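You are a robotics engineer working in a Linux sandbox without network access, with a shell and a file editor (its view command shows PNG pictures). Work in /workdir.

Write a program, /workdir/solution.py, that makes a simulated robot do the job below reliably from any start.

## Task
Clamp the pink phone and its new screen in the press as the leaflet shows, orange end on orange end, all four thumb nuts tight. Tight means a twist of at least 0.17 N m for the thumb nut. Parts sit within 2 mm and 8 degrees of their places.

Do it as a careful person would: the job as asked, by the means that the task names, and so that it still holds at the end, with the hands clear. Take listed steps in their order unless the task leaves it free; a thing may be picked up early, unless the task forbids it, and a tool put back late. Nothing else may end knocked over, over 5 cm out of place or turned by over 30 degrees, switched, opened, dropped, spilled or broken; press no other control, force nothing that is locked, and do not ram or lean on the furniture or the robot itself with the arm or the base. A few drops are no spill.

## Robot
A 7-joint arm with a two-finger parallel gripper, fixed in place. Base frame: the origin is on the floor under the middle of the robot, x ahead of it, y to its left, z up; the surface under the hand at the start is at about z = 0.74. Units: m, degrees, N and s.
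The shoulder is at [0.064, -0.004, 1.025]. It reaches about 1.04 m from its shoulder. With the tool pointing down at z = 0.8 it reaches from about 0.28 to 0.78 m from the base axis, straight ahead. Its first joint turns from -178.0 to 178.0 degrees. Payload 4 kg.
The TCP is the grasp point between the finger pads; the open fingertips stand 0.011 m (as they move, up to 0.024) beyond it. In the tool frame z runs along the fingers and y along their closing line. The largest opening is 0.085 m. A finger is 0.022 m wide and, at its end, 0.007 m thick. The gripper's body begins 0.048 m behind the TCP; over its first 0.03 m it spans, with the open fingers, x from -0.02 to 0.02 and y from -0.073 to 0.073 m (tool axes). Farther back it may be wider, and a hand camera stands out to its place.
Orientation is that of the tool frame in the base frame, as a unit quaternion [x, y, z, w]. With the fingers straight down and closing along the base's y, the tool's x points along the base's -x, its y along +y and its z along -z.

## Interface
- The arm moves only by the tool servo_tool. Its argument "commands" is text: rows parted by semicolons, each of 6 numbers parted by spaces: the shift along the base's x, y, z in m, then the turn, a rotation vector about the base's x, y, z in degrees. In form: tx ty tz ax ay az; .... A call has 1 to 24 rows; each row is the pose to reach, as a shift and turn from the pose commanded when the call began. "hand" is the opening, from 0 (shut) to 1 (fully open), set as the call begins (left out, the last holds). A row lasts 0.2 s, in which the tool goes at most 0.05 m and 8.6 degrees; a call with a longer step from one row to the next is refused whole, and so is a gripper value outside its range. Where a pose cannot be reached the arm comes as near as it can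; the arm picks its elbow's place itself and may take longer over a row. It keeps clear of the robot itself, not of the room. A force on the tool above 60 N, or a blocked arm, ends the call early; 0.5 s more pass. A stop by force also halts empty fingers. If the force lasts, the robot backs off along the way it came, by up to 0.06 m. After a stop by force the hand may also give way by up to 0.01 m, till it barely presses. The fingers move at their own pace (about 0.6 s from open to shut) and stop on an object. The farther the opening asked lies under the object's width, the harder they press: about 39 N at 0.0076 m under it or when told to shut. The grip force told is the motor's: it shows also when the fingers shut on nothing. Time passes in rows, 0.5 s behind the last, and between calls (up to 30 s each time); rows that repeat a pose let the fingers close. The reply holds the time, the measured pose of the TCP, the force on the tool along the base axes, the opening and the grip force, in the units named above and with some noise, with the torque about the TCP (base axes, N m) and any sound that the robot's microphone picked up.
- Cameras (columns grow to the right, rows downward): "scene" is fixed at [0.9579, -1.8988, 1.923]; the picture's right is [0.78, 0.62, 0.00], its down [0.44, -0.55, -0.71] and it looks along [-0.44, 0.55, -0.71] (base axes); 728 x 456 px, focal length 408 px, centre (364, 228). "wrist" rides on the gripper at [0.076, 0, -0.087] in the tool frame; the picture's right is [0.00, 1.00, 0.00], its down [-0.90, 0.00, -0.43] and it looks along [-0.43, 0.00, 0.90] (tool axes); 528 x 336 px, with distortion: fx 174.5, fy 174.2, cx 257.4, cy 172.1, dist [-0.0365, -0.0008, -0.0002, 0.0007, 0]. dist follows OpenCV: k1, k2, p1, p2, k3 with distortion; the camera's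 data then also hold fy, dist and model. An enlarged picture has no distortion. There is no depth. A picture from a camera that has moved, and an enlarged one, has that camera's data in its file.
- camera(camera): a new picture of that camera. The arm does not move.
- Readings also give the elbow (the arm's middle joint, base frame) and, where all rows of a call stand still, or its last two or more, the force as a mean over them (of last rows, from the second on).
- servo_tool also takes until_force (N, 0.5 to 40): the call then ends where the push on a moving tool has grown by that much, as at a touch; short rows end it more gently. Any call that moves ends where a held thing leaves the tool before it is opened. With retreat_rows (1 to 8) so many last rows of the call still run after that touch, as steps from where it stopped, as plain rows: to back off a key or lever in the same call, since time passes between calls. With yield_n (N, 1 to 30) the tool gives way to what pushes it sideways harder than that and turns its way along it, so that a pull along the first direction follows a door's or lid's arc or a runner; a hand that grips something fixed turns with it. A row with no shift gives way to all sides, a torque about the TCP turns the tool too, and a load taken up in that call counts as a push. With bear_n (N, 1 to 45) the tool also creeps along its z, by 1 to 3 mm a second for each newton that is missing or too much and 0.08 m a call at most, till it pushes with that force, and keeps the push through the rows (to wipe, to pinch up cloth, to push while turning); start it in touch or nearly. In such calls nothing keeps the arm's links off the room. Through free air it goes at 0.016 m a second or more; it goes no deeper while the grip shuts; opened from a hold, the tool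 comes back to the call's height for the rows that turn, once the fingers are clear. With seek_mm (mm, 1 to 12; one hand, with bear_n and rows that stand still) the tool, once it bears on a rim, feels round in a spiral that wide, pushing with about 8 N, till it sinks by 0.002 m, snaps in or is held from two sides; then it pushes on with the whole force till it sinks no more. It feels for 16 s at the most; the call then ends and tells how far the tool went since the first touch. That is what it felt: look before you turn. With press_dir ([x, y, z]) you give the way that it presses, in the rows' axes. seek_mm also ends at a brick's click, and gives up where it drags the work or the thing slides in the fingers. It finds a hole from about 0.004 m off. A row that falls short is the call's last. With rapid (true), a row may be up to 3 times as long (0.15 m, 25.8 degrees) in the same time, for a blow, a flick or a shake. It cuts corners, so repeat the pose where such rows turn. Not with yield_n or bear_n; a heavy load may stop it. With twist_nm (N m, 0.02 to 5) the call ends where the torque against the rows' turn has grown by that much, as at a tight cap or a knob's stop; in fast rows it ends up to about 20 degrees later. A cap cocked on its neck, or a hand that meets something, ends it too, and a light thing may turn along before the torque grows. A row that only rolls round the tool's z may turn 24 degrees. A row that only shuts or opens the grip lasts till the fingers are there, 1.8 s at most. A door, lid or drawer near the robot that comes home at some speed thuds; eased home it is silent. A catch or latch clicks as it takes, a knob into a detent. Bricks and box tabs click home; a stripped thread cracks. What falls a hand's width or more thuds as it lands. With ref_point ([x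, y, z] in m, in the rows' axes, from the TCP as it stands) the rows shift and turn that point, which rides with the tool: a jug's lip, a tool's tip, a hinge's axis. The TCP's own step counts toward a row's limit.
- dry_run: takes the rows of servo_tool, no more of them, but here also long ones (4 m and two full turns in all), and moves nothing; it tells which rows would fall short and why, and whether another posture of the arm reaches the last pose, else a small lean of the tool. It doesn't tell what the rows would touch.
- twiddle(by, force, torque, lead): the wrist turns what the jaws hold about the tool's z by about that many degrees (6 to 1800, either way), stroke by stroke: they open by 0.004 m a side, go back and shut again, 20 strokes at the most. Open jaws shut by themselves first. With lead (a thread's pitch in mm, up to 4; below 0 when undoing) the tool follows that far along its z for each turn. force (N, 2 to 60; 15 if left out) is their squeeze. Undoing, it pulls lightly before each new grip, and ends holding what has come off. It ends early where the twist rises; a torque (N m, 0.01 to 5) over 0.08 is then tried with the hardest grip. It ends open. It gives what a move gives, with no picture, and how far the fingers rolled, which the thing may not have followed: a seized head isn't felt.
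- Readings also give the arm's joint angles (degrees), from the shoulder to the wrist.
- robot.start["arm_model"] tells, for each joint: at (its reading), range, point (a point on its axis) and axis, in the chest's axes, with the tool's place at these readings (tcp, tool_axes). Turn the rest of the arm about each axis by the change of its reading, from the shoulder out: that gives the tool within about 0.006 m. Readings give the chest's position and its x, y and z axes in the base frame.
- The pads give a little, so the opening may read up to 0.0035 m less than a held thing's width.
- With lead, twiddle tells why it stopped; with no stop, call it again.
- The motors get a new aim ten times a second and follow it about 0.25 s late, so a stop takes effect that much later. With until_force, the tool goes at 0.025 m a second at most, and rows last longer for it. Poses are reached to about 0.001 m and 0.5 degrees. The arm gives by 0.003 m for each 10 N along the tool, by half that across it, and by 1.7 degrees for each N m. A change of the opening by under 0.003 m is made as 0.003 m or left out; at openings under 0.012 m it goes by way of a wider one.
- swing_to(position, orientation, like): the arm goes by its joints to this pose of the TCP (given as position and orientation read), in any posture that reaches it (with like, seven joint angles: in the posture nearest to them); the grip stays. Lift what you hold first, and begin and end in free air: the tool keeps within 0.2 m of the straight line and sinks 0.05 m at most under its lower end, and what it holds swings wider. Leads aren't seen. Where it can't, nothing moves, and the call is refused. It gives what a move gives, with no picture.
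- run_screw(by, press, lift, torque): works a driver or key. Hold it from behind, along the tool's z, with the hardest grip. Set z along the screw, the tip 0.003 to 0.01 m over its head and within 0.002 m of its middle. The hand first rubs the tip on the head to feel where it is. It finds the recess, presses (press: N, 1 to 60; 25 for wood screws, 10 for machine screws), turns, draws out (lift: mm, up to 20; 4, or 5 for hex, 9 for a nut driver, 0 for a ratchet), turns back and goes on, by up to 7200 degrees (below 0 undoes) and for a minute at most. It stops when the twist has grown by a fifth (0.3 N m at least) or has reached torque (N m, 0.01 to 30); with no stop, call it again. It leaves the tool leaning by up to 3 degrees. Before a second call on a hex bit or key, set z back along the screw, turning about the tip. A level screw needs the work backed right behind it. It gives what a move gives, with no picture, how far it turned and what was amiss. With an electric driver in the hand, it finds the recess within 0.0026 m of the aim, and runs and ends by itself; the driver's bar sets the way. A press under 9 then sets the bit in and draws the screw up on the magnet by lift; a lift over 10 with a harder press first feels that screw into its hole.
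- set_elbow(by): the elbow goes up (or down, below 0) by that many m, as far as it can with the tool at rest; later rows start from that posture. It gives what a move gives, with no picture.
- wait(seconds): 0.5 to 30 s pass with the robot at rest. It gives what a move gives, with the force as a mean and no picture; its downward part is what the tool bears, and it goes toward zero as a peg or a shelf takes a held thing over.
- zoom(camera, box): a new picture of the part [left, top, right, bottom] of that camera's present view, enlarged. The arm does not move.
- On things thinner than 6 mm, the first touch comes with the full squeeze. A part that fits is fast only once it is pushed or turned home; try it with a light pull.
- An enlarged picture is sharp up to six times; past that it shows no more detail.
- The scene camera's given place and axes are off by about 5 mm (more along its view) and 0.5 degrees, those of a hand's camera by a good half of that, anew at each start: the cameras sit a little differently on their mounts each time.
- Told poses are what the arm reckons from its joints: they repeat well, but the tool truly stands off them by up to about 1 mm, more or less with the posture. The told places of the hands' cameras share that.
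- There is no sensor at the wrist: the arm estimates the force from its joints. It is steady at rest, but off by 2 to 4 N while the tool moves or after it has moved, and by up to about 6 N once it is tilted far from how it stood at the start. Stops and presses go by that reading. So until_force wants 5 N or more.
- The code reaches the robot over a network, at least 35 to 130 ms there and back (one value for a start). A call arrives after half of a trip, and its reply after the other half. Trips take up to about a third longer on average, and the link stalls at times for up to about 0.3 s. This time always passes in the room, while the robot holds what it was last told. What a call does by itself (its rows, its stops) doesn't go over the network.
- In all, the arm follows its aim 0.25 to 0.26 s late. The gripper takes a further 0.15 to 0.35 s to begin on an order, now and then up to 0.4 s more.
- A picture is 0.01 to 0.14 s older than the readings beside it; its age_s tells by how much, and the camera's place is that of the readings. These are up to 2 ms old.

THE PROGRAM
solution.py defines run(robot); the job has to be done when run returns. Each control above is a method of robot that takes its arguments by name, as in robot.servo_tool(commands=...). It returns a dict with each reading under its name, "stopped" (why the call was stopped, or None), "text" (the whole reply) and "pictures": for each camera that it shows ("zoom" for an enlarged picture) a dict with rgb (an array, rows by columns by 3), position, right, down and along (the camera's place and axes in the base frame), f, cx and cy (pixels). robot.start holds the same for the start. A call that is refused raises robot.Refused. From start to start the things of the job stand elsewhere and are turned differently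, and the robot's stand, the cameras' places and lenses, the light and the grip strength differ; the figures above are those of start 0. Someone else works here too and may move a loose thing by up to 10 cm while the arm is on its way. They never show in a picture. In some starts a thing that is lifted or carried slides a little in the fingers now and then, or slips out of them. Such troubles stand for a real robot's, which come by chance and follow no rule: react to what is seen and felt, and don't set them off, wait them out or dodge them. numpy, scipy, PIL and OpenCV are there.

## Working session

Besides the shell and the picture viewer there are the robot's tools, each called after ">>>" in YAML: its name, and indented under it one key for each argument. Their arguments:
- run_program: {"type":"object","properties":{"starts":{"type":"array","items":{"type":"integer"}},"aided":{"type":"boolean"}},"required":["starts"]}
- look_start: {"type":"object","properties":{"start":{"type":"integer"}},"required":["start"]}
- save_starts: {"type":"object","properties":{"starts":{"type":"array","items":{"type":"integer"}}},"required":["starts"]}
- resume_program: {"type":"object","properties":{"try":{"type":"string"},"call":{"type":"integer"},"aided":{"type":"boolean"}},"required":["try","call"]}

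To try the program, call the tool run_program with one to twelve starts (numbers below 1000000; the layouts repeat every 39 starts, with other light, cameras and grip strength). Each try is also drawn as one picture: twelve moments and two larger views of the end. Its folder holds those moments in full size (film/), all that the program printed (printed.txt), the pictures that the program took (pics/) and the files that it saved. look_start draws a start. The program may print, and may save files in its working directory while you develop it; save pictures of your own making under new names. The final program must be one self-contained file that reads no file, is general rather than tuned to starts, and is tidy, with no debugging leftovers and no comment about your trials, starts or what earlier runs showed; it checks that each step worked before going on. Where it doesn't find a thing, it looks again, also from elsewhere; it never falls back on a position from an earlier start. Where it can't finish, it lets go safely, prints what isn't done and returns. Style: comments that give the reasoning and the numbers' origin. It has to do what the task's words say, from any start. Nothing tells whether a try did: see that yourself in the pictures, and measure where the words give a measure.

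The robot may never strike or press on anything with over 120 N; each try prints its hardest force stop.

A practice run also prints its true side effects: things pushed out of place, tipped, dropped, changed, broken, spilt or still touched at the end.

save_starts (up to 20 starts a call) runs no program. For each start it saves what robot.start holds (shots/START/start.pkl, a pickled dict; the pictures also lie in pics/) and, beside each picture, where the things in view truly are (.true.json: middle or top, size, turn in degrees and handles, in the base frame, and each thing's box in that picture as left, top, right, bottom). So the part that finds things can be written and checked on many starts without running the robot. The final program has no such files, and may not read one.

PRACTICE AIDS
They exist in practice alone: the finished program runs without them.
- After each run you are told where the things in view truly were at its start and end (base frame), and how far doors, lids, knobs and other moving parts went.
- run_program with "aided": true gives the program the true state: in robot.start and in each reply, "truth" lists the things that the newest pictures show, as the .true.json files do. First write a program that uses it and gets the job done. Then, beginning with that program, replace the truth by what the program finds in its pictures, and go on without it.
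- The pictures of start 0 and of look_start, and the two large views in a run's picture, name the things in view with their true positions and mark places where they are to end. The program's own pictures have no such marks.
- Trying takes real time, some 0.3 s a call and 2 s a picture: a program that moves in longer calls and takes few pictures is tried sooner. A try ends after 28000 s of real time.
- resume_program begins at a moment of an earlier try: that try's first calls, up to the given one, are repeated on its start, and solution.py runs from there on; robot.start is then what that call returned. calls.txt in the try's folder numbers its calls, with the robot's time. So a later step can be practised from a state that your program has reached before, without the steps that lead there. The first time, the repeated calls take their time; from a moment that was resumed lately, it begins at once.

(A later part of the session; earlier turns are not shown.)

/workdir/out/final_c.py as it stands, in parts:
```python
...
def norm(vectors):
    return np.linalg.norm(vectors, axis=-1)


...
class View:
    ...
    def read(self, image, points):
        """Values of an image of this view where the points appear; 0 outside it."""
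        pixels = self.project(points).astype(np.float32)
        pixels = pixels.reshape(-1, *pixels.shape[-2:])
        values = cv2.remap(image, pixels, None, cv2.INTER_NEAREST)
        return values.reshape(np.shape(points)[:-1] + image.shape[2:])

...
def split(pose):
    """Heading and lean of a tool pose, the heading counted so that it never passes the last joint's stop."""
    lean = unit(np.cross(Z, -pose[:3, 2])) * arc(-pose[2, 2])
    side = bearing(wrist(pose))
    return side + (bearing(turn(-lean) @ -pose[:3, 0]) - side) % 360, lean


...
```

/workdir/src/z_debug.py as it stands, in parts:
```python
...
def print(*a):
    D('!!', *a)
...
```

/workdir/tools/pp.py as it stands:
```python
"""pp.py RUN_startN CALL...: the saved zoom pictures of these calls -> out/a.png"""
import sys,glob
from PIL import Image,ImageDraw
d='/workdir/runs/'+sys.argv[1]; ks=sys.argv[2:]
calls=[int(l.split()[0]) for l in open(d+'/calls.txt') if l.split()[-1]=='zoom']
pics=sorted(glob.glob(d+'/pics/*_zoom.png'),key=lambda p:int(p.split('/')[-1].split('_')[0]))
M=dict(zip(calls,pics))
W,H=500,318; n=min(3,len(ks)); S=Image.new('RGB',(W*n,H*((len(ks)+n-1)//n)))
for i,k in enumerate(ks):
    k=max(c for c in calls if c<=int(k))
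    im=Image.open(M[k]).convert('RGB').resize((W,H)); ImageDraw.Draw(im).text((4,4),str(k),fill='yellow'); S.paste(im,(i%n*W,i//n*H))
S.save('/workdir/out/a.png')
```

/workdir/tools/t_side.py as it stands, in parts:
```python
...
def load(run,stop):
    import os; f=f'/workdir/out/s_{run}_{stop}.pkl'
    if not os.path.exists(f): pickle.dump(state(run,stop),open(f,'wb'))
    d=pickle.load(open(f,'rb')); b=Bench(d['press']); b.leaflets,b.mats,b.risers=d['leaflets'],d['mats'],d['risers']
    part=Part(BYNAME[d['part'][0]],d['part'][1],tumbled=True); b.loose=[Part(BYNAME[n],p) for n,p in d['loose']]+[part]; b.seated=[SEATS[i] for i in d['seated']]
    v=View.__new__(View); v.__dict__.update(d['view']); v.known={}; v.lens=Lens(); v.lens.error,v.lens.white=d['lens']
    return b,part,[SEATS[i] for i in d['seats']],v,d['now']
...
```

>>> run_program:
  starts: [224,225,226,227,228,229,230,231,232,233,234,235]

```text
start 224: the program ran to its end; ended at 1207 s after 350 calls; force stops 0; side effects: none; picture: runs/059_start224/film.png
truly, at the start (base frame, m): corner block middle [0.344, 0.213, 0.749], turned 50.0 degrees; corner block middle [0.506, 0.069, 0.752], turned -118.0 degrees; open pink phone middle [0.218, 0.419, 0.755], turned -49.0 degrees; new glass screen middle [0.289, 0.482, 0.753], turned -49.0 degrees; pressure plate middle [0.361, 0.544, 0.757], turned -49.0 degrees; clamp bar middle [0.656, 0.241, 0.756], turned -46.0 degrees; clamp bar middle [0.695, 0.279, 0.756], turned -46.0 degrees; thumb nut middle [0.328, 0.262, 0.747], turned -89.0 degrees; thumb nut middle [0.538, 0.443, 0.747], turned -96.0 degrees; board cleaner bottle middle [-0.151, 0.433, 1.034], turned 45.0 degrees; screen parts board middle [0.289, 0.482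, 0.746], turned -49.0 degrees; screen press base middle [0.47, 0.357, 0.772], turned -45.0 degrees
truly, at the end (base frame, m): corner block middle [0.402, 0.381, 0.764], turned 135.0 degrees; corner block middle [0.539, 0.334, 0.764], turned -46.0 degrees; corner block middle [0.493, 0.289, 0.764], turned -136.0 degrees; open pink phone middle [0.471, 0.358, 0.762], turned -45.0 degrees; new glass screen middle [0.47, 0.357, 0.767], turned -45.0 degrees; pressure plate middle [0.47, 0.357, 0.774], turned -45.0 degrees; clamp bar middle [0.445, 0.382, 0.783], turned 45.0 degrees; clamp bar middle [0.496, 0.332, 0.783], turned 45.0 degrees; spring buffer middle [0.462, 0.299, 0.792], turned 81.0 degrees; thumb nut middle [0.478, 0.416, 0.804], turned 23.0 degrees; thumb nut middle [0.462, 0.298, 0.804], turned -97.0 degrees; thumb nut middle [0.529, 0.365, 0.804], turned 17.0 degrees; thumb nut middle [0.411, 0.349, 0.804], turned -92.0 degrees; screen press base middle [0.47, 0.357, 0.772], turned -45.0 degrees; clamp parts board middle [0.609, 0.196, 0.746], turned -46.0 degrees; press leaflet middle [0.649, 0.537, 0.873], turned -45.0 degrees

start 225: the program ran to its end; ended at 1218 s after 349 calls; force stops 0; side effects: none; picture: runs/059_start225/film.png
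truly, at the start (base frame, m): corner block middle [0.415, 0.129, 0.749], turned 17.0 degrees; corner block middle [0.719, 0.311, 0.753], turned 52.0 degrees; corner block middle [0.523, 0.279, 0.754], turned 115.0 degrees; open pink phone middle [0.212, 0.455, 0.755], turned -45.0 degrees; new glass screen middle [0.279, 0.522, 0.753], turned -45.0 degrees; pressure plate middle [0.346, 0.589, 0.757], turned -45.0 degrees; clamp bar middle [0.634, 0.263, 0.756], turned -44.0 degrees; clamp bar middle [0.672, 0.303, 0.756], turned -44.0 degrees; spring buffer middle [0.328, 0.326, 0.745], turned -161.0 degrees; spring buffer middle [0.288, 0.341, 0.745], turned -147.0 degrees; thumb nut middle [0.486, 0.494, 0.747], turned -112.0 degrees; thumb nut middle [0.578, 0.352, 0.752], turned -122.0 degrees; thumb nut middle [0.617, 0.374, 0.752], turned -56.0 degrees; board cleaner bottle middle [-0.186, 0.469, 1.034], turned 45.0 degrees; screen parts board middle [0.279, 0.522, 0.746], turned -45.0 degrees; screen press base middle [0.435, 0.393, 0.772], turned -45.0 degrees
truly, at the end (base frame, m): corner block middle [0.412, 0.461, 0.764], turned 45.0 degrees; corner block middle [0.458, 0.324, 0.764], turned -133.0 degrees; corner block middle [0.366, 0.416, 0.764], turned 135.0 degrees; corner block middle [0.503, 0.369, 0.764], turned -45.0 degrees; pressure plate middle [0.435, 0.393, 0.774], turned -45.0 degrees; clamp bar middle [0.41, 0.418, 0.783], turned 45.0 degrees; clamp bar middle [0.46, 0.368, 0.783], turned -135.0 degrees; spring buffer middle [0.427, 0.334, 0.792], turned -164.0 degrees; thumb nut middle [0.493, 0.4, 0.804], turned 2.0 degrees; thumb nut middle [0.427, 0.334, 0.804], turned -14.0 degrees; thumb nut middle [0.443, 0.451, 0.804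], turned -52.0 degrees; thumb nut middle [0.376, 0.385, 0.804], turned 58.0 degrees; screen press base middle [0.435, 0.393, 0.772], turned -45.0 degrees; clamp parts board middle [0.589, 0.216, 0.746], turned -44.0 degrees; screen parts board middle [0.279, 0.522, 0.746], turned -45.0 degrees; press leaflet middle [0.615, 0.586, 0.873], turned -45.0 degrees

start 226: the program ran to its end; ended at 1232 s after 367 calls; force stops 0; side effects: none; picture: runs/059_start226/film.png
truly, at the start (base frame, m): corner block middle [0.522, 0.178, 0.754], turned 45.0 degrees; corner block middle [0.494, 0.12, 0.749], turned -44.0 degrees; corner block middle [0.734, 0.321, 0.754], turned -164.0 degrees; corner block middle [0.604, 0.21, 0.754], turned 13.0 degrees; open pink phone middle [0.213, 0.521, 0.755], turned -44.0 degrees; new glass screen middle [0.278, 0.589, 0.753], turned -44.0 degrees; pressure plate middle [0.344, 0.658, 0.757], turned -44.0 degrees; clamp bar middle [0.621, 0.341, 0.756], turned -45.0 degrees; clamp bar middle [0.66, 0.38, 0.756], turned -45.0 degrees; spring buffer middle [0.358, 0.396, 0.745], turned 16.0 degrees; spring buffer middle [0.395, 0.362, 0.745], turned -123.0 degrees; spring buffer middle [0.566, 0.191, 0.75], turned 22.0 degrees; spring buffer middle [0.467, 0.249, 0.75], turned -141.0 degrees; thumb nut middle [0.506, 0.554, 0.747], turned -6.0 degrees; thumb nut middle [0.481, 0.325, 0.752], turned 71.0 degrees; thumb nut middle [0.309, 0.33, 0.747], turned 47.0 degrees
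truly, at the end (base frame, m): corner block middle [0.366, 0.487, 0.764], turned 134.0 degrees; corner block middle [0.458, 0.395, 0.764], turned -136.0 degrees; corner block middle [0.503, 0.44, 0.764], turned -45.0 degrees; corner block middle [0.411, 0.532, 0.764], turned 45.0 degrees; pressure plate middle [0.434, 0.463, 0.774], turned -45.0 degrees; clamp bar middle [0.461, 0.438, 0.783], turned 45.0 degrees; clamp bar middle [0.409, 0.49, 0.783], turned 45.0 degrees; spring buffer middle [0.427, 0.404, 0.792], turned 17.0 degrees; spring buffer middle [0.376, 0.455, 0.792], turned 31.0 degrees; thumb nut middle [0.427, 0.405, 0.804], turned 107.0 degrees; thumb nut middle [0.442, 0.522, 0.804], turned -174.0 degrees; thumb nut middle [0.376, 0.456, 0.804], turned -46.0 degrees; thumb nut middle [0.493, 0.471, 0.804], turned 157.0 degrees; screen press base middle [0.435, 0.463, 0.772], turned -45.0 degrees; clamp parts board middle [0.575, 0.295, 0.746], turned -45.0 degrees; screen parts board middle [0.278, 0.589, 0.746], turned -44.0 degrees
A step has failed: the fingers missed the buffer.
A step has failed: the buffer is not where it was.

start 227: the program ran to its end; ended at 1206 s after 367 calls; force stops 0; side effects: none; picture: runs/059_start227/film.png
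truly, at the start (base frame, m): corner block middle [0.332, 0.141, 0.749], turned 91.0 degrees; corner block middle [0.234, 0.355, 0.749], turned 62.0 degrees; corner block middle [0.445, 0.266, 0.754], turned 71.0 degrees; corner block middle [0.719, 0.338, 0.749], turned 180.0 degrees; open pink phone middle [0.145, 0.464, 0.755], turned -44.0 degrees; new glass screen middle [0.212, 0.531, 0.753], turned -44.0 degrees; pressure plate middle [0.278, 0.599, 0.757], turned -44.0 degrees; clamp bar middle [0.55, 0.27, 0.756], turned -45.0 degrees; clamp bar middle [0.589, 0.309, 0.756], turned -45.0 degrees; spring buffer middle [0.249, 0.291, 0.745], turned 94.0 degrees; thumb nut middle [0.291, 0.246, 0.747], turned 139.0 degrees; thumb nut middle [0.465, 0.075, 0.752], turned -170.0 degrees; screen parts board middle [0.212, 0.531, 0.746], turned -44.0 degrees; board cleaner bottle middle [-0.257, 0.469, 1.034], turned 45.0 degrees; screen press base middle [0.364, 0.393, 0.772], turned -45.0 degrees
truly, at the end (base frame, m): corner block middle [0.341, 0.461, 0.764], turned 45.0 degrees; corner block middle [0.388, 0.324, 0.764], turned -135.0 degrees; corner block middle [0.433, 0.37, 0.764], turned -47.0 degrees; open pink phone middle [0.365, 0.393, 0.762], turned -45.0 degrees; new glass screen middle [0.364, 0.393, 0.767], turned -45.0 degrees; pressure plate middle [0.364, 0.393, 0.774], turned -45.0 degrees; clamp bar middle [0.338, 0.419, 0.783], turned 45.0 degrees; clamp bar middle [0.39, 0.367, 0.783], turned -135.0 degrees; spring buffer middle [0.306, 0.385, 0.792], turned 98.0 degrees; spring buffer middle [0.356, 0.333, 0.792], turned -83.0 degrees; thumb nut middle [0.372, 0.451, 0.804], turned -19.0 degrees; thumb nut middle [0.423, 0.4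, 0.804], turned -98.0 degrees; thumb nut middle [0.356, 0.334, 0.804], turned -161.0 degrees; thumb nut middle [0.305, 0.385, 0.804], turned -35.0 degrees; screen press base middle [0.364, 0.393, 0.772], turned -45.0 degrees; clamp parts board middle [0.504, 0.224, 0.746], turned -45.0 degrees
A step has failed: the thumb nut has to be taken anew.

start 228: the program ran to its end; ended at 1213 s after 364 calls; force stops 0; side effects: none; picture: runs/059_start228/film.png
truly, at the start (base frame, m): corner block middle [0.3, 0.401, 0.754], turned 50.0 degrees; corner block middle [0.055, 0.485, 0.749], turned 86.0 degrees; corner block middle [0.371, 0.441, 0.754], turned 65.0 degrees; open pink phone middle [-0.026, 0.677, 0.755], turned -54.0 degrees; new glass screen middle [0.051, 0.733, 0.753], turned -54.0 degrees; pressure plate middle [0.128, 0.789, 0.757], turned -54.0 degrees; clamp bar middle [0.409, 0.482, 0.756], turned -45.0 degrees; clamp bar middle [0.447, 0.521, 0.756], turned -45.0 degrees; thumb nut middle [0.391, 0.597, 0.752], turned -122.0 degrees; thumb nut middle [0.139, 0.458, 0.747], turned -137.0 degrees; board cleaner bottle middle [-0.398, 0.681, 1.034], turned 45.0 degrees
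truly, at the end (base frame, m): corner block middle [0.154, 0.628, 0.764], turned 137.0 degrees; corner block middle [0.199, 0.673, 0.764], turned 44.0 degrees; corner block middle [0.291, 0.582, 0.764], turned -45.0 degrees; corner block middle [0.246, 0.536, 0.764], turned -135.0 degrees; pressure plate middle [0.222, 0.605, 0.774], turned -45.0 degrees; clamp bar middle [0.197, 0.63, 0.783], turned -135.0 degrees; clamp bar middle [0.249, 0.579, 0.783], turned -135.0 degrees; spring buffer middle [0.214, 0.546, 0.792], turned 130.0 degrees; thumb nut middle [0.164, 0.596, 0.804], turned -34.0 degrees; thumb nut middle [0.215, 0.546, 0.804], turned -1.0 degrees; thumb nut middle [0.23, 0.663, 0.804], turned 70.0 degrees; thumb nut middle [0.281, 0.612, 0.804], turned -22.0 degrees; screen press base middle [0.222, 0.604, 0.772], turned -45.0 degrees; clamp parts board middle [0.363, 0.436, 0.746], turned -45.0 degrees; screen parts board middle [0.051, 0.733, 0.746], turned -54.0 degrees; press leaflet middle [0.402, 0.785, 0.873], turned -45.0 degrees
A step has failed: the thumb nut has to be taken anew.

start 229: the program ran to its end; ended at 1188 s after 350 calls; force stops 0; side effects: none; picture: runs/059_start229/film.png
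truly, at the start (base frame, m): corner block middle [0.402, 0.191, 0.749], turned -93.0 degrees; corner block middle [0.287, 0.206, 0.749], turned -29.0 degrees; corner block middle [0.371, 0.238, 0.749], turned -152.0 degrees; corner block middle [0.566, -0.01, 0.753], turned 65.0 degrees; open pink phone middle [0.208, 0.371, 0.755], turned -46.0 degrees; new glass screen middle [0.277, 0.437, 0.753], turned -46.0 degrees; pressure plate middle [0.345, 0.502, 0.757], turned -46.0 degrees; clamp bar middle [0.623, 0.2, 0.756], turned -46.0 degrees; clamp bar middle [0.662, 0.239, 0.756], turned -46.0 degrees; spring buffer middle [0.535, 0.387, 0.745], turned -160.0 degrees; spring buffer middle [0.385, 0.106, 0.745], turned 80.0 degrees; spring buffer middle [0.335, 0.183, 0.745], turned -37.0 degrees; spring buffer middle [0.518, 0.05, 0.75], turned 151.0 degrees; thumb nut middle [0.348, 0.279, 0.747], turned -130.0 degrees; thumb nut middle [0.291, 0.27, 0.747], turned -22.0 degrees; thumb nut middle [0.448, 0.017, 0.747], turned -143.0 degrees
truly, at the end (base frame, m): corner block middle [0.504, 0.299, 0.764], turned -45.0 degrees; corner block middle [0.458, 0.253, 0.764], turned -136.0 degrees; corner block middle [0.411, 0.391, 0.764], turned 45.0 degrees; open pink phone middle [0.435, 0.322, 0.762], turned -45.0 degrees; new glass screen middle [0.434, 0.322, 0.767], turned -45.0 degrees; pressure plate middle [0.436, 0.322, 0.774], turned -45.0 degrees; clamp bar middle [0.409, 0.347, 0.783], turned 45.0 degrees; clamp bar middle [0.46, 0.296, 0.783], turned 45.0 degrees; spring buffer middle [0.428, 0.263, 0.792], turned 87.0 degrees; thumb nut middle [0.376, 0.314, 0.804], turned -17.0 degrees; thumb nut middle [0.427, 0.263, 0.804], turned 89.0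 degrees; thumb nut middle [0.493, 0.33, 0.804], turned -35.0 degrees; thumb nut middle [0.443, 0.381, 0.804], turned -27.0 degrees; screen press base middle [0.435, 0.322, 0.772], turned -45.0 degrees; clamp parts board middle [0.576, 0.155, 0.746], turned -46.0 degrees; screen parts board middle [0.277, 0.437, 0.746], turned -46.0 degrees

start 230: the program ran to its end; ended at 1227 s after 374 calls; force stops 0; side effects: none; picture: runs/059_start230/film.png
truly, at the start (base frame, m): corner block middle [0.441, 0.116, 0.749], turned 134.0 degrees; corner block middle [0.621, 0.164, 0.754], turned 4.0 degrees; corner block middle [0.462, 0.17, 0.754], turned -132.0 degrees; corner block middle [0.357, 0.235, 0.749], turned -55.0 degrees; open pink phone middle [0.235, 0.429, 0.755], turned -47.0 degrees; new glass screen middle [0.304, 0.495, 0.753], turned -47.0 degrees; pressure plate middle [0.373, 0.56, 0.757], turned -47.0 degrees; clamp bar middle [0.656, 0.235, 0.756], turned -45.0 degrees; clamp bar middle [0.695, 0.274, 0.756], turned -45.0 degrees; spring buffer middle [0.554, 0.161, 0.75], turned -66.0 degrees; spring buffer middle [0.749, 0.3, 0.745], turned -149.0 degrees; spring buffer middle [0.331, 0.27, 0.745], turned -159.0 degrees; spring buffer middle [0.727, 0.181, 0.75], turned -113.0 degrees; thumb nut middle [0.764, 0.208, 0.752], turned -130.0 degrees; thumb nut middle [0.567, -0.004, 0.747], turned 53.0 degrees; thumb nut middle [0.548, 0.043, 0.752], turned 23.0 degrees
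truly, at the end (base frame, m): corner block middle [0.494, 0.289, 0.764], turned -134.0 degrees; corner block middle [0.447, 0.426, 0.764], turned 47.0 degrees; corner block middle [0.402, 0.38, 0.764], turned 135.0 degrees; corner block middle [0.539, 0.334, 0.764], turned -45.0 degrees; pressure plate middle [0.471, 0.357, 0.774], turned -45.0 degrees; clamp bar middle [0.445, 0.383, 0.783], turned -135.0 degrees; clamp bar middle [0.497, 0.332, 0.783], turned 45.0 degrees; spring buffer middle [0.463, 0.299, 0.792], turned -111.0 degrees; thumb nut middle [0.463, 0.299, 0.804], turned -48.0 degrees; thumb nut middle [0.529, 0.365, 0.804], turned 167.0 degrees; thumb nut middle [0.478, 0.416, 0.804], turned 137.0 degrees; thumb nut middle [0.412, 0.349, 0.804], turned 83.0 degrees; screen press base middle [0.47, 0.357, 0.772], turned -45.0 degrees; clamp parts board middle [0.61, 0.189, 0.746], turned -45.0 degrees; screen parts board middle [0.304, 0.495, 0.746], turned -47.0 degrees; press leaflet middle [0.621, 0.561, 0.873], turned -43.0 degrees
A step has failed: the thumb nut has to be taken anew.

start 231: the program ran to its end; ended at 1307 s after 356 calls; force stops 0; side effects: none; picture: runs/059_start231/film.png
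truly, at the start (base frame, m): corner block middle [0.78, 0.3, 0.749], turned 172.0 degrees; corner block middle [0.6, 0.299, 0.754], turned -151.0 degrees; corner block middle [0.736, 0.216, 0.752], turned 141.0 degrees; corner block middle [0.505, -0.005, 0.752], turned -163.0 degrees; open pink phone middle [0.208, 0.389, 0.755], turned -45.0 degrees; new glass screen middle [0.275, 0.456, 0.753], turned -45.0 degrees; pressure plate middle [0.342, 0.524, 0.757], turned -45.0 degrees; clamp bar middle [0.621, 0.2, 0.756], turned -45.0 degrees; clamp bar middle [0.66, 0.239, 0.756], turned -45.0 degrees; spring buffer middle [0.621, 0.037, 0.745], turned -83.0 degrees; spring buffer middle [0.485, 0.416, 0.745], turned 108.0 degrees; spring buffer middle [0.571, -0.014, 0.745], turned 78.0 degrees; thumb nut middle [0.449, 0.022, 0.747], turned -24.0 degrees; thumb nut middle [0.523, -0.053, 0.747], turned 25.0 degrees; thumb nut middle [0.541, 0.202, 0.752], turned 170.0 degrees; thumb nut middle [0.563, 0.108, 0.752], turned -137.0 degrees
truly, at the end (base frame, m): corner block middle [0.366, 0.345, 0.764], turned 135.0 degrees; corner block middle [0.458, 0.253, 0.764], turned -135.0 degrees; corner block middle [0.412, 0.391, 0.764], turned 46.0 degrees; corner block middle [0.504, 0.299, 0.764], turned -46.0 degrees; open pink phone middle [0.435, 0.322, 0.762], turned -45.0 degrees; new glass screen middle [0.435, 0.322, 0.767], turned -46.0 degrees; pressure plate middle [0.435, 0.322, 0.774], turned -45.0 degrees; clamp bar middle [0.46, 0.296, 0.783], turned 45.0 degrees; clamp bar middle [0.409, 0.347, 0.783], turned -135.0 degrees; spring buffer middle [0.427, 0.263, 0.792], turned -79.0 degrees; thumb nut middle [0.376, 0.314, 0.804], turned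 99.0 degrees; thumb nut middle [0.494, 0.33, 0.804], turned 151.0 degrees; thumb nut middle [0.443, 0.381, 0.804], turned -63.0 degrees; thumb nut middle [0.427, 0.263, 0.804], turned -16.0 degrees; screen press base middle [0.435, 0.322, 0.772], turned -45.0 degrees; clamp parts board middle [0.575, 0.154, 0.746], turned -45.0 degrees

start 232: the program ran to its end; ended at 1209 s after 359 calls; force stops 0; side effects: none; picture: runs/059_start232/film.png
truly, at the start (base frame, m): corner block middle [0.327, 0.316, 0.749], turned -145.0 degrees; corner block middle [0.519, 0.515, 0.749], turned 153.0 degrees; corner block middle [0.412, 0.281, 0.749], turned 168.0 degrees; corner block middle [0.52, 0.291, 0.754], turned 98.0 degrees; open pink phone middle [0.242, 0.499, 0.755], turned -51.0 degrees; new glass screen middle [0.316, 0.559, 0.753], turned -51.0 degrees; pressure plate middle [0.389, 0.619, 0.757], turned -51.0 degrees; clamp bar middle [0.656, 0.305, 0.756], turned -45.0 degrees; clamp bar middle [0.695, 0.344, 0.756], turned -45.0 degrees; spring buffer middle [0.515, 0.151, 0.75], turned -70.0 degrees; spring buffer middle [0.504, 0.103, 0.745], turned -146.0 degrees; spring buffer middle [0.584, 0.272, 0.75], turned 159.0 degrees; thumb nut middle [0.541, 0.23, 0.752], turned 171.0 degrees; thumb nut middle [0.619, 0.248, 0.752], turned -41.0 degrees; thumb nut middle [0.563, 0.047, 0.747], turned -102.0 degrees; thumb nut middle [0.606, 0.447, 0.747], turned 35.0 degrees
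truly, at the end (base frame, m): corner block middle [0.539, 0.405, 0.764], turned -48.0 degrees; corner block middle [0.493, 0.359, 0.764], turned -135.0 degrees; corner block middle [0.401, 0.451, 0.764], turned 134.0 degrees; corner block middle [0.447, 0.496, 0.764], turned 45.0 degrees; pressure plate middle [0.47, 0.428, 0.774], turned -45.0 degrees; clamp bar middle [0.496, 0.402, 0.783], turned -135.0 degrees; clamp bar middle [0.445, 0.453, 0.783], turned 45.0 degrees; spring buffer middle [0.411, 0.419, 0.792], turned 12.0 degrees; spring buffer middle [0.463, 0.369, 0.792], turned -152.0 degrees; thumb nut middle [0.411, 0.42, 0.804], turned -68.0 degrees; thumb nut middle [0.478, 0.486, 0.804], turned 84.0 degrees; thumb nut middle [0.529, 0.435, 0.804], turned 17.0 degrees; thumb nut middle [0.462, 0.369, 0.804], turned 153.0 degrees; screen press base middle [0.47, 0.428, 0.772], turned -45.0 degrees; clamp parts board middle [0.61, 0.26, 0.746], turned -45.0 degrees; screen parts board middle [0.316, 0.559, 0.746], turned -51.0 degrees

start 233: the program ran to its end; ended at 1209 s after 357 calls; force stops 0; side effects: none; picture: runs/059_start233/film.png
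truly, at the start (base frame, m): corner block middle [0.497, 0.477, 0.749], turned 165.0 degrees; corner block middle [0.56, 0.268, 0.754], turned -92.0 degrees; corner block middle [0.36, 0.275, 0.749], turned 171.0 degrees; corner block middle [0.431, 0.116, 0.749], turned -136.0 degrees; open pink phone middle [0.181, 0.451, 0.755], turned -41.0 degrees; new glass screen middle [0.243, 0.522, 0.753], turned -41.0 degrees; pressure plate middle [0.306, 0.594, 0.757], turned -41.0 degrees; clamp bar middle [0.629, 0.266, 0.756], turned -44.0 degrees; clamp bar middle [0.667, 0.305, 0.756], turned -44.0 degrees; spring buffer middle [0.455, 0.52, 0.745], turned 140.0 degrees; spring buffer middle [0.604, 0.119, 0.75], turned -65.0 degrees; spring buffer middle [0.289, 0.299, 0.745], turned -93.0 degrees; spring buffer middle [0.574, 0.428, 0.745], turned 64.0 degrees; thumb nut middle [0.65, 0.161, 0.752], turned -5.0 degrees; thumb nut middle [0.392, 0.216, 0.747], turned 139.0 degrees; thumb nut middle [0.319, 0.374, 0.747], turned -117.0 degrees
truly, at the end (base frame, m): corner block middle [0.458, 0.324, 0.764], turned -135.0 degrees; corner block middle [0.503, 0.369, 0.764], turned -46.0 degrees; corner block middle [0.366, 0.416, 0.764], turned 136.0 degrees; corner block middle [0.411, 0.461, 0.764], turned 46.0 degrees; pressure plate middle [0.435, 0.393, 0.774], turned -45.0 degrees; clamp bar middle [0.41, 0.418, 0.783], turned 45.0 degrees; clamp bar middle [0.46, 0.367, 0.783], turned 45.0 degrees; spring buffer middle [0.427, 0.334, 0.792], turned 139.0 degrees; spring buffer middle [0.376, 0.385, 0.792], turned -70.0 degrees; thumb nut middle [0.493, 0.4, 0.804], turned 104.0 degrees; thumb nut middle [0.376, 0.385, 0.804], turned -101.0 degrees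; thumb nut middle [0.442, 0.451, 0.804], turned -1.0 degrees; thumb nut middle [0.427, 0.334, 0.804], turned 171.0 degrees; screen press base middle [0.435, 0.392, 0.772], turned -45.0 degrees; clamp parts board middle [0.584, 0.219, 0.746], turned -44.0 degrees; press leaflet middle [0.597, 0.593, 0.873], turned -45.0 degrees

start 234: the program ran to its end; ended at 1218 s after 368 calls; force stops 0; side effects: none; picture: runs/059_start234/film.png
truly, at the start (base frame, m): corner block middle [0.369, 0.246, 0.749], turned -1.0 degrees; corner block middle [0.471, 0.237, 0.754], turned 59.0 degrees; corner block middle [0.313, 0.425, 0.749], turned 78.0 degrees; corner block middle [0.564, 0.196, 0.754], turned -41.0 degrees; open pink phone middle [0.183, 0.532, 0.755], turned -42.0 degrees; new glass screen middle [0.247, 0.603, 0.753], turned -42.0 degrees; pressure plate middle [0.311, 0.673, 0.757], turned -42.0 degrees; clamp bar middle [0.638, 0.326, 0.756], turned -45.0 degrees; clamp bar middle [0.677, 0.365, 0.756], turned -45.0 degrees; spring buffer middle [0.459, 0.607, 0.745], turned -111.0 degrees; spring buffer middle [0.492, 0.546, 0.745], turned -46.0 degrees; spring buffer middle [0.493, 0.137, 0.745], turned 149.0 degrees; spring buffer middle [0.528, 0.516, 0.745], turned -103.0 degrees; thumb nut middle [0.369, 0.367, 0.747], turned 30.0 degrees; thumb nut middle [0.517, 0.288, 0.752], turned -63.0 degrees; thumb nut middle [0.413, 0.345, 0.747], turned -140.0 degrees
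truly, at the end (base frame, m): corner block middle [0.411, 0.532, 0.764], turned 45.0 degrees; corner block middle [0.458, 0.395, 0.764], turned -135.0 degrees; corner block middle [0.366, 0.487, 0.764], turned 136.0 degrees; corner block middle [0.503, 0.44, 0.764], turned -46.0 degrees; pressure plate middle [0.435, 0.464, 0.774], turned -45.0 degrees; clamp bar middle [0.41, 0.489, 0.783], turned 45.0 degrees; clamp bar middle [0.46, 0.437, 0.783], turned 45.0 degrees; spring buffer middle [0.376, 0.456, 0.792], turned -51.0 degrees; spring buffer middle [0.427, 0.404, 0.792], turned 149.0 degrees; thumb nut middle [0.493, 0.471, 0.804], turned 155.0 degrees; thumb nut middle [0.376, 0.456, 0.804], turned 57.0 degrees; thumb nut middle [0.427, 0.405, 0.804], turned -24.0 degrees; thumb nut middle [0.442, 0.522, 0.804], turned -155.0 degrees; screen press base middle [0.435, 0.463, 0.772], turned -45.0 degrees; clamp parts board middle [0.592, 0.28, 0.746], turned -45.0 degrees; press leaflet middle [0.614, 0.643, 0.873], turned -45.0 degrees
A step has failed: the thumb nut has to be taken anew.

start 235: the program ran to its end; ended at 1259 s after 382 calls; force stops 0; side effects: none; picture: runs/059_start235/film.png
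truly, at the start (base frame, m): corner block middle [0.716, 0.216, 0.754], turned 93.0 degrees; corner block middle [0.55, 0.06, 0.749], turned -108.0 degrees; open pink phone middle [0.23, 0.492, 0.755], turned -48.0 degrees; new glass screen middle [0.301, 0.555, 0.753], turned -48.0 degrees; pressure plate middle [0.372, 0.618, 0.757], turned -48.0 degrees; clamp bar middle [0.656, 0.305, 0.756], turned -45.0 degrees; clamp bar middle [0.695, 0.344, 0.756], turned -45.0 degrees; spring buffer middle [0.347, 0.363, 0.745], turned 65.0 degrees; thumb nut middle [0.41, 0.343, 0.747], turned 35.0 degrees; thumb nut middle [0.492, 0.204, 0.752], turned 55.0 degrees; thumb nut middle [0.622, 0.226, 0.752], turned -32.0 degrees; thumb nut middle [0.746, 0.419, 0.747], turned 105.0 degrees; screen parts board middle [0.301, 0.555, 0.746], turned -48.0 degrees; screen press base middle [0.47, 0.428, 0.772], turned -45.0 degrees; board cleaner bottle middle [-0.151, 0.504, 1.034], turned 45.0 degrees
truly, at the end (base frame, m): corner block middle [0.448, 0.496, 0.764], turned 46.0 degrees; corner block middle [0.539, 0.404, 0.764], turned -46.0 degrees; corner block middle [0.493, 0.359, 0.764], turned -135.0 degrees; corner block middle [0.402, 0.451, 0.764], turned 134.0 degrees; pressure plate middle [0.47, 0.427, 0.774], turned -45.0 degrees; clamp bar middle [0.446, 0.454, 0.783], turned 44.0 degrees; clamp bar middle [0.496, 0.402, 0.783], turned -135.0 degrees; spring buffer middle [0.462, 0.369, 0.792], turned 178.0 degrees; thumb nut middle [0.529, 0.435, 0.804], turned 147.0 degrees; thumb nut middle [0.412, 0.42, 0.804], turned 166.0 degrees; thumb nut middle [0.462, 0.369, 0.804], turned 86.0 degrees; thumb nut middle [0.478, 0.486, 0.804], turned -179.0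 degrees; screen press base middle [0.47, 0.428, 0.772], turned -45.0 degrees; clamp parts board middle [0.61, 0.26, 0.746], turned -45.0 degrees; screen parts board middle [0.301, 0.555, 0.746], turned -48.0 degrees; press leaflet middle [0.615, 0.646, 0.873], turned -46.0 degrees
A step has failed: the fingers missed the buffer.
A step has failed: the buffer is not where it was.
A step has failed: the thumb nut has to be taken anew.
```

```bash
cd /workdir
cat > tools/vfy.py <<'E'
"""vfy.py RUN: out/v1.png = phone and screen as seated; out/v2.png = each stud just before its nut goes on"""
import sys,glob,json,numpy as np
from PIL import Image,ImageDraw
ds=sorted(glob.glob(f'/workdir/runs/{sys.argv[1]}_start*'))
A=Image.new('RGB',(264*6,168*((len(ds)+2)//3))); B=Image.new('RGB',(200*8,150*((len(ds)+1)//2)))
for i,d in enumerate(ds):
    C=[(int(l.split()[0]),l.split()[-1]) for l in open(d+'/calls.txt')]; N=dict(C)
    z=[k for k,n in C if n=='zoom']; M=dict(zip(z,sorted(glob.glob(d+'/pics/*_zoom.png'),key=lambda p:int(p.split('/')[-1].split('_')[0]))))
    def ray(k,h):
        j=json.load(open(M[k][:-3]+'json')); v=np.array(j['along'])+(264-j['cx'])/j['f']*np.array(j['right'])+(168-j['cy'])/j['f']*np.array(j['down']); p=np.array(j['position']); return (p+v*(h-p[2])/v[2])[:2]
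    c=ray(z[4],.754)
    S=[k for k in z[14:] if N.get(k-1)!='zoom' and N.get(k+1)!='zoom' and np.linalg.norm(ray(k,.765)-c)<.022]
    for m,k in enumerate(S[:2]):
        im=Image.open(M[k]).convert('RGB').resize((264,168)); ImageDraw.Draw(im).text((3,3),f"{d[-3:]}:{k}",fill='yellow'); A.paste(im,(264*(2*(i%3)+m),168*(i//3)))
    T=[k for k,n in C if n=='twiddle' and 'twiddle' not in (N.get(k-1),N.get(k-2))]
    for m,k in enumerate(T[:4]):
        k=[q for q in z if q<k][-2]
        im=Image.open(M[k]).convert('RGB').crop((130,0,398,200)).resize((200,150)); ImageDraw.Draw(im).text((3,3),f"{d[-3:]}:{k}",fill='cyan'); B.paste(im,(200*(4*(i%2)+m),150*(i//2)))
    print(d[-3:],len(T),end=' | ')
A.save('/workdir/out/v1.png'); B.save('/workdir/out/v2.png')
E
python3 tools/vfy.py 059
```

```text
224 4 | 225 4 | 226 4 | 227 4 | 228 4 | 229 4 | 230 4 | 231 4 | 232 4 | 233 4 | 234 4 | 235 4 | 
```

View /workdir/out/v1.png

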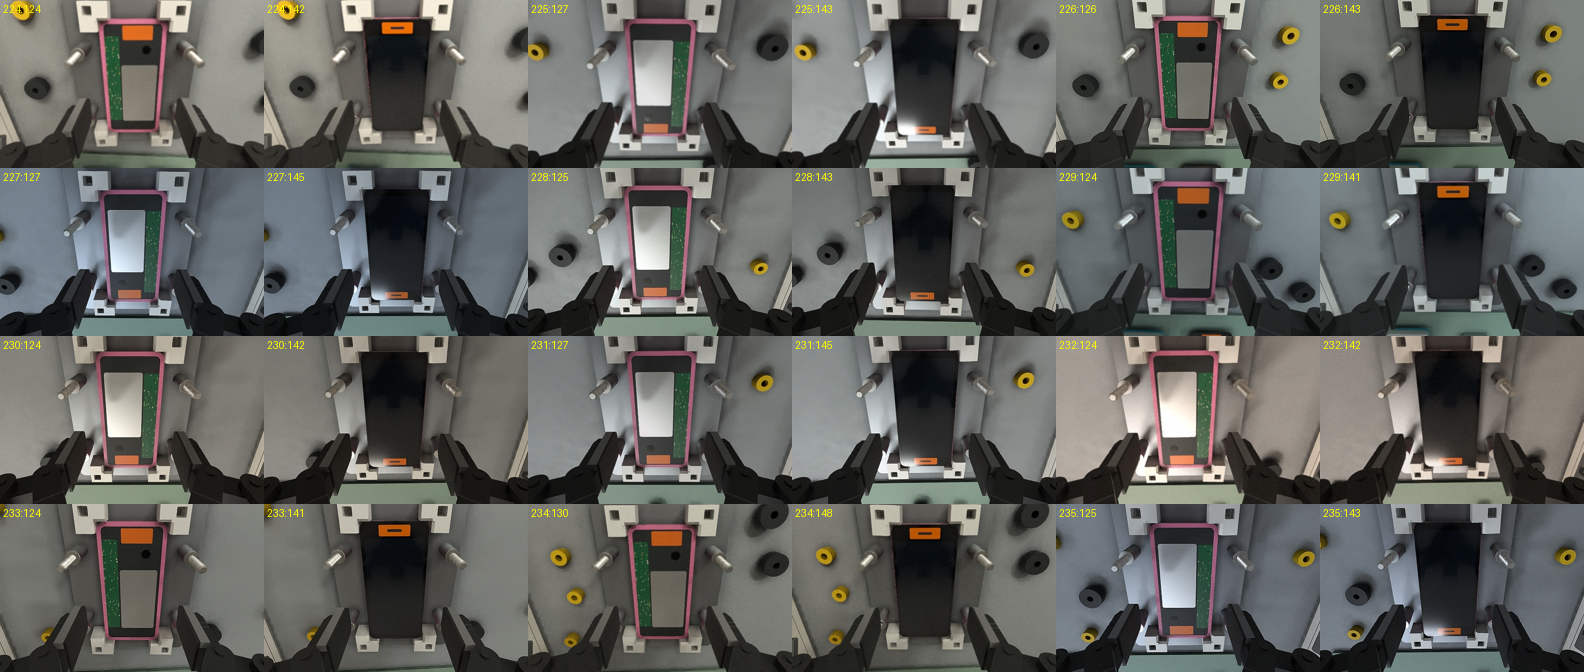

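View /workdir/out/v2.png

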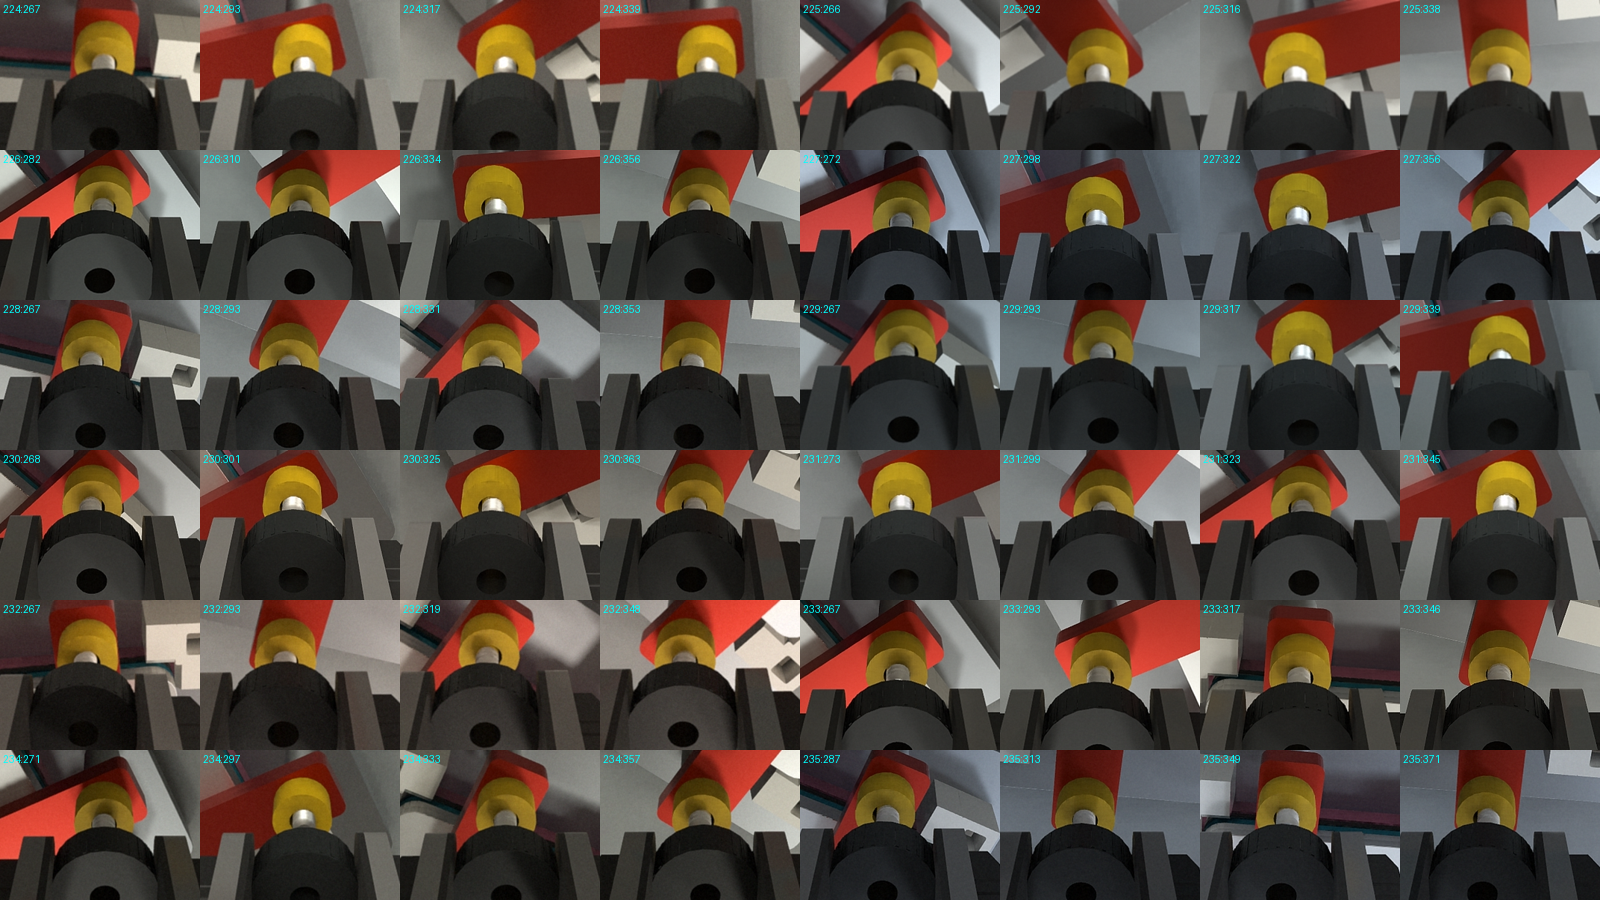

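```bash
cd /workdir; python3 - <<'E'
import glob,json,numpy as np
from PIL import Image,ImageDraw
def load(s):
    d=f'/workdir/runs/059_start{s}'
    C=[(int(l.split()[0]),l.split()[-1]) for l in open(d+'/calls.txt')]
    z=[k for k,n in C if n=='zoom']; M=dict(zip(z,sorted(glob.glob(d+'/pics/*_zoom.png'),key=lambda p:int(p.split('/')[-1].split('_')[0]))))
    return C,z,M
def yellow(f):
    a=np.array(Image.open(f).convert('RGB')).astype(float)+4; r,g,b=a.transpose(2,0,1); return ((b<.55*g)&(r>.98*g)&(r<1.5*g)).mean()
for s in (226,235):
    C,z,M=load(s)
    print(s,[(k,round(1000*json.load(open(M[k][:-3]+'json'))['position'][2]),round(100*yellow(M[k]),1)) for k in z if 190<k<285])
E
```

```text
226 [(191, 936, np.float64(0.3)), (194, 947, np.float64(1.7)), (196, 914, np.float64(4.3)), (204, 950, np.float64(0.0)), (207, 1071, np.float64(0.7)), (210, 948, np.float64(1.7)), (212, 914, np.float64(4.4)), (217, 929, np.float64(10.2)), (218, 929, np.float64(1.0)), (223, 947, np.float64(4.5)), (226, 948, np.float64(1.7)), (228, 914, np.float64(4.3)), (233, 929, np.float64(8.2)), (234, 929, np.float64(1.2)), (239, 945, np.float64(4.2)), (242, 948, np.float64(2.9)), (244, 908, np.float64(4.2)), (249, 929, np.float64(11.1)), (250, 929, np.float64(1.6)), (256, 946, np.float64(6.7)), (259, 948, np.float64(1.6)), (261, 909, np.float64(4.8)), (266, 930, np.float64(8.4)), (267, 930, np.float64(2.2)), (272, 944, np.float64(4.3)), (275, 950, np.float64(0.0)), (277, 909, np.float64(0.0)), (282, 929, np.float64(2.1)), (283, 929, np.float64(1.9))]
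235 [(192, 938, np.float64(0.3)), (195, 948, np.float64(1.6)), (197, 908, np.float64(4.5)), (205, 945, np.float64(0.0)), (208, 1071, np.float64(0.5)), (211, 953, np.float64(3.4)), (213, 908, np.float64(4.4)), (218, 930, np.float64(8.3)), (219, 930, np.float64(0.8)), (226, 945, np.float64(4.2)), (229, 948, np.float64(1.7)), (231, 913, np.float64(4.5)), (236, 930, np.float64(8.8)), (237, 929, np.float64(1.9)), (242, 943, np.float64(4.4)), (245, 948, np.float64(1.6)), (247, 908, np.float64(4.4)), (252, 929, np.float64(8.0)), (253, 929, np.float64(1.5)), (258, 943, np.float64(4.4)), (261, 948, np.float64(1.5)), (263, 914, np.float64(4.2)), (265, 916, np.float64(4.1)), (270, 935, np.float64(8.1)), (271, 935, np.float64(2.5)), (277, 952, np.float64(4.1)), (280, 950, np.float64(0.3)), (282, 909, np.float64(1.8))]
```

```bash
cd /workdir; sed -n 194,208p runs/059_start226/calls.txt | tr '\n' ';'; python3 tools/pp.py 059_start226 194 196 204 207; cp out/a.png out/a1.png; python3 tools/pp.py 059_start235 195 197 205 208; python3 - <<'E'
from PIL import Image
import glob
exec(open('/workdir/tools/pp.py').read().split('d=')[0])
def M(s):
    d=f'/workdir/runs/059_start{s}'
    z=[int(l.split()[0]) for l in open(d+'/calls.txt') if l.split()[-1]=='zoom']
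    return dict(zip(z,sorted(glob.glob(d+'/pics/*_zoom.png'),key=lambda p:int(p.split('/')[-1].split('_')[0]))))
S=Image.new('RGB',(1600,255*3))
rows=[[(226,k) for k in (194,196,204,207)],[(235,k) for k in (195,197,205,208)],[(227,k) for k in (335,340,346,351)]]
for r,row in enumerate(rows):
    for c,(s,k) in enumerate(row):
        m=M(s); k=max(q for q in m if q<=k); im=Image.open(m[k]).convert('RGB').resize((400,255)); ImageDraw.Draw(im).text((4,4),f'{s}:{k}',fill='yellow'); S.paste(im,(400*c,255*r))
S.save('/workdir/out/a.png')
E
sed -n 330,357p runs/059_start227/calls.txt | tr '\n' ';'
```

```text
194 332.9 s zoom;195 336.2 s servo_tool;196 336.3 s zoom;197 338.0 s servo_tool;198 341.8 s servo_tool;199 343.0 s servo_tool;200 344.2 s servo_tool;201 345.4 s servo_tool;202 346.4 s servo_tool;203 347.7 s servo_tool;204 347.8 s zoom;205 349.2 s servo_tool;206 352.4 s servo_tool;207 352.5 s zoom;208 354.8 s servo_tool;330 996.7 s twiddle;331 997.9 s servo_tool;332 997.9 s zoom;333 999.4 s servo_tool;334 999.4 s zoom;335 1000.4 s servo_tool;336 1003.0 s servo_tool;337 1003.0 s zoom;338 1005.2 s servo_tool;339 1005.2 s zoom;340 1006.9 s servo_tool;341 1010.9 s servo_tool;342 1012.3 s servo_tool;343 1015.0 s servo_tool;344 1019.9 s servo_tool;345 1020.9 s servo_tool;346 1021.8 s servo_tool;347 1022.8 s servo_tool;348 1024.3 s servo_tool;349 1024.4 s zoom;350 1027.9 s servo_tool;351 1028.0 s zoom;352 1031.0 s servo_tool;353 1035.0 s servo_tool;354 1036.3 s servo_tool;355 1038.5 s servo_tool;356 1038.6 s zoom;357 1038.8 s zoom;
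```

View /workdir/out/a.png

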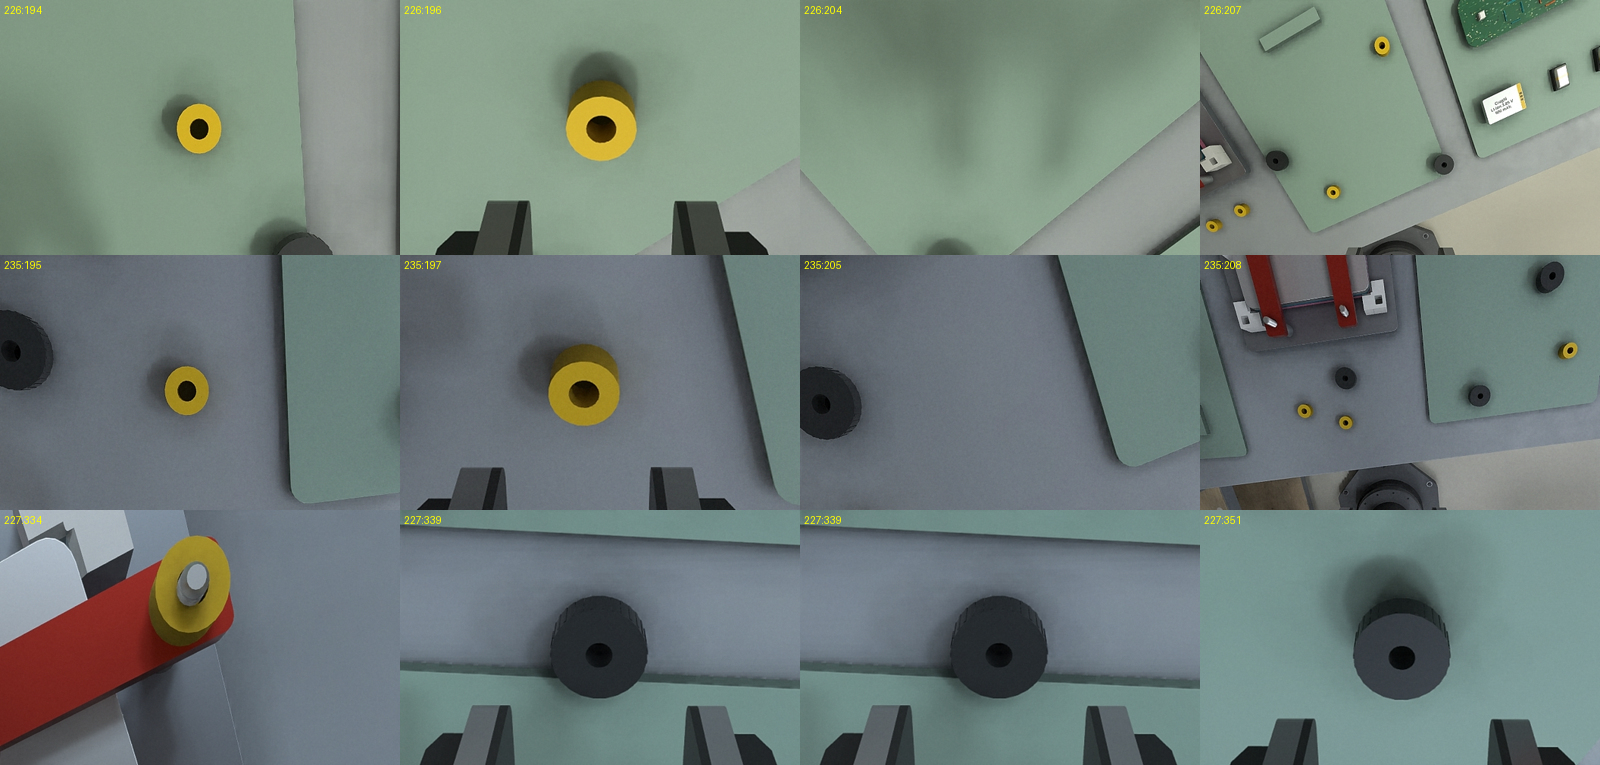

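```bash
cd /workdir; cmp solution.py out/final_c.py && echo same
```

```text
same
```

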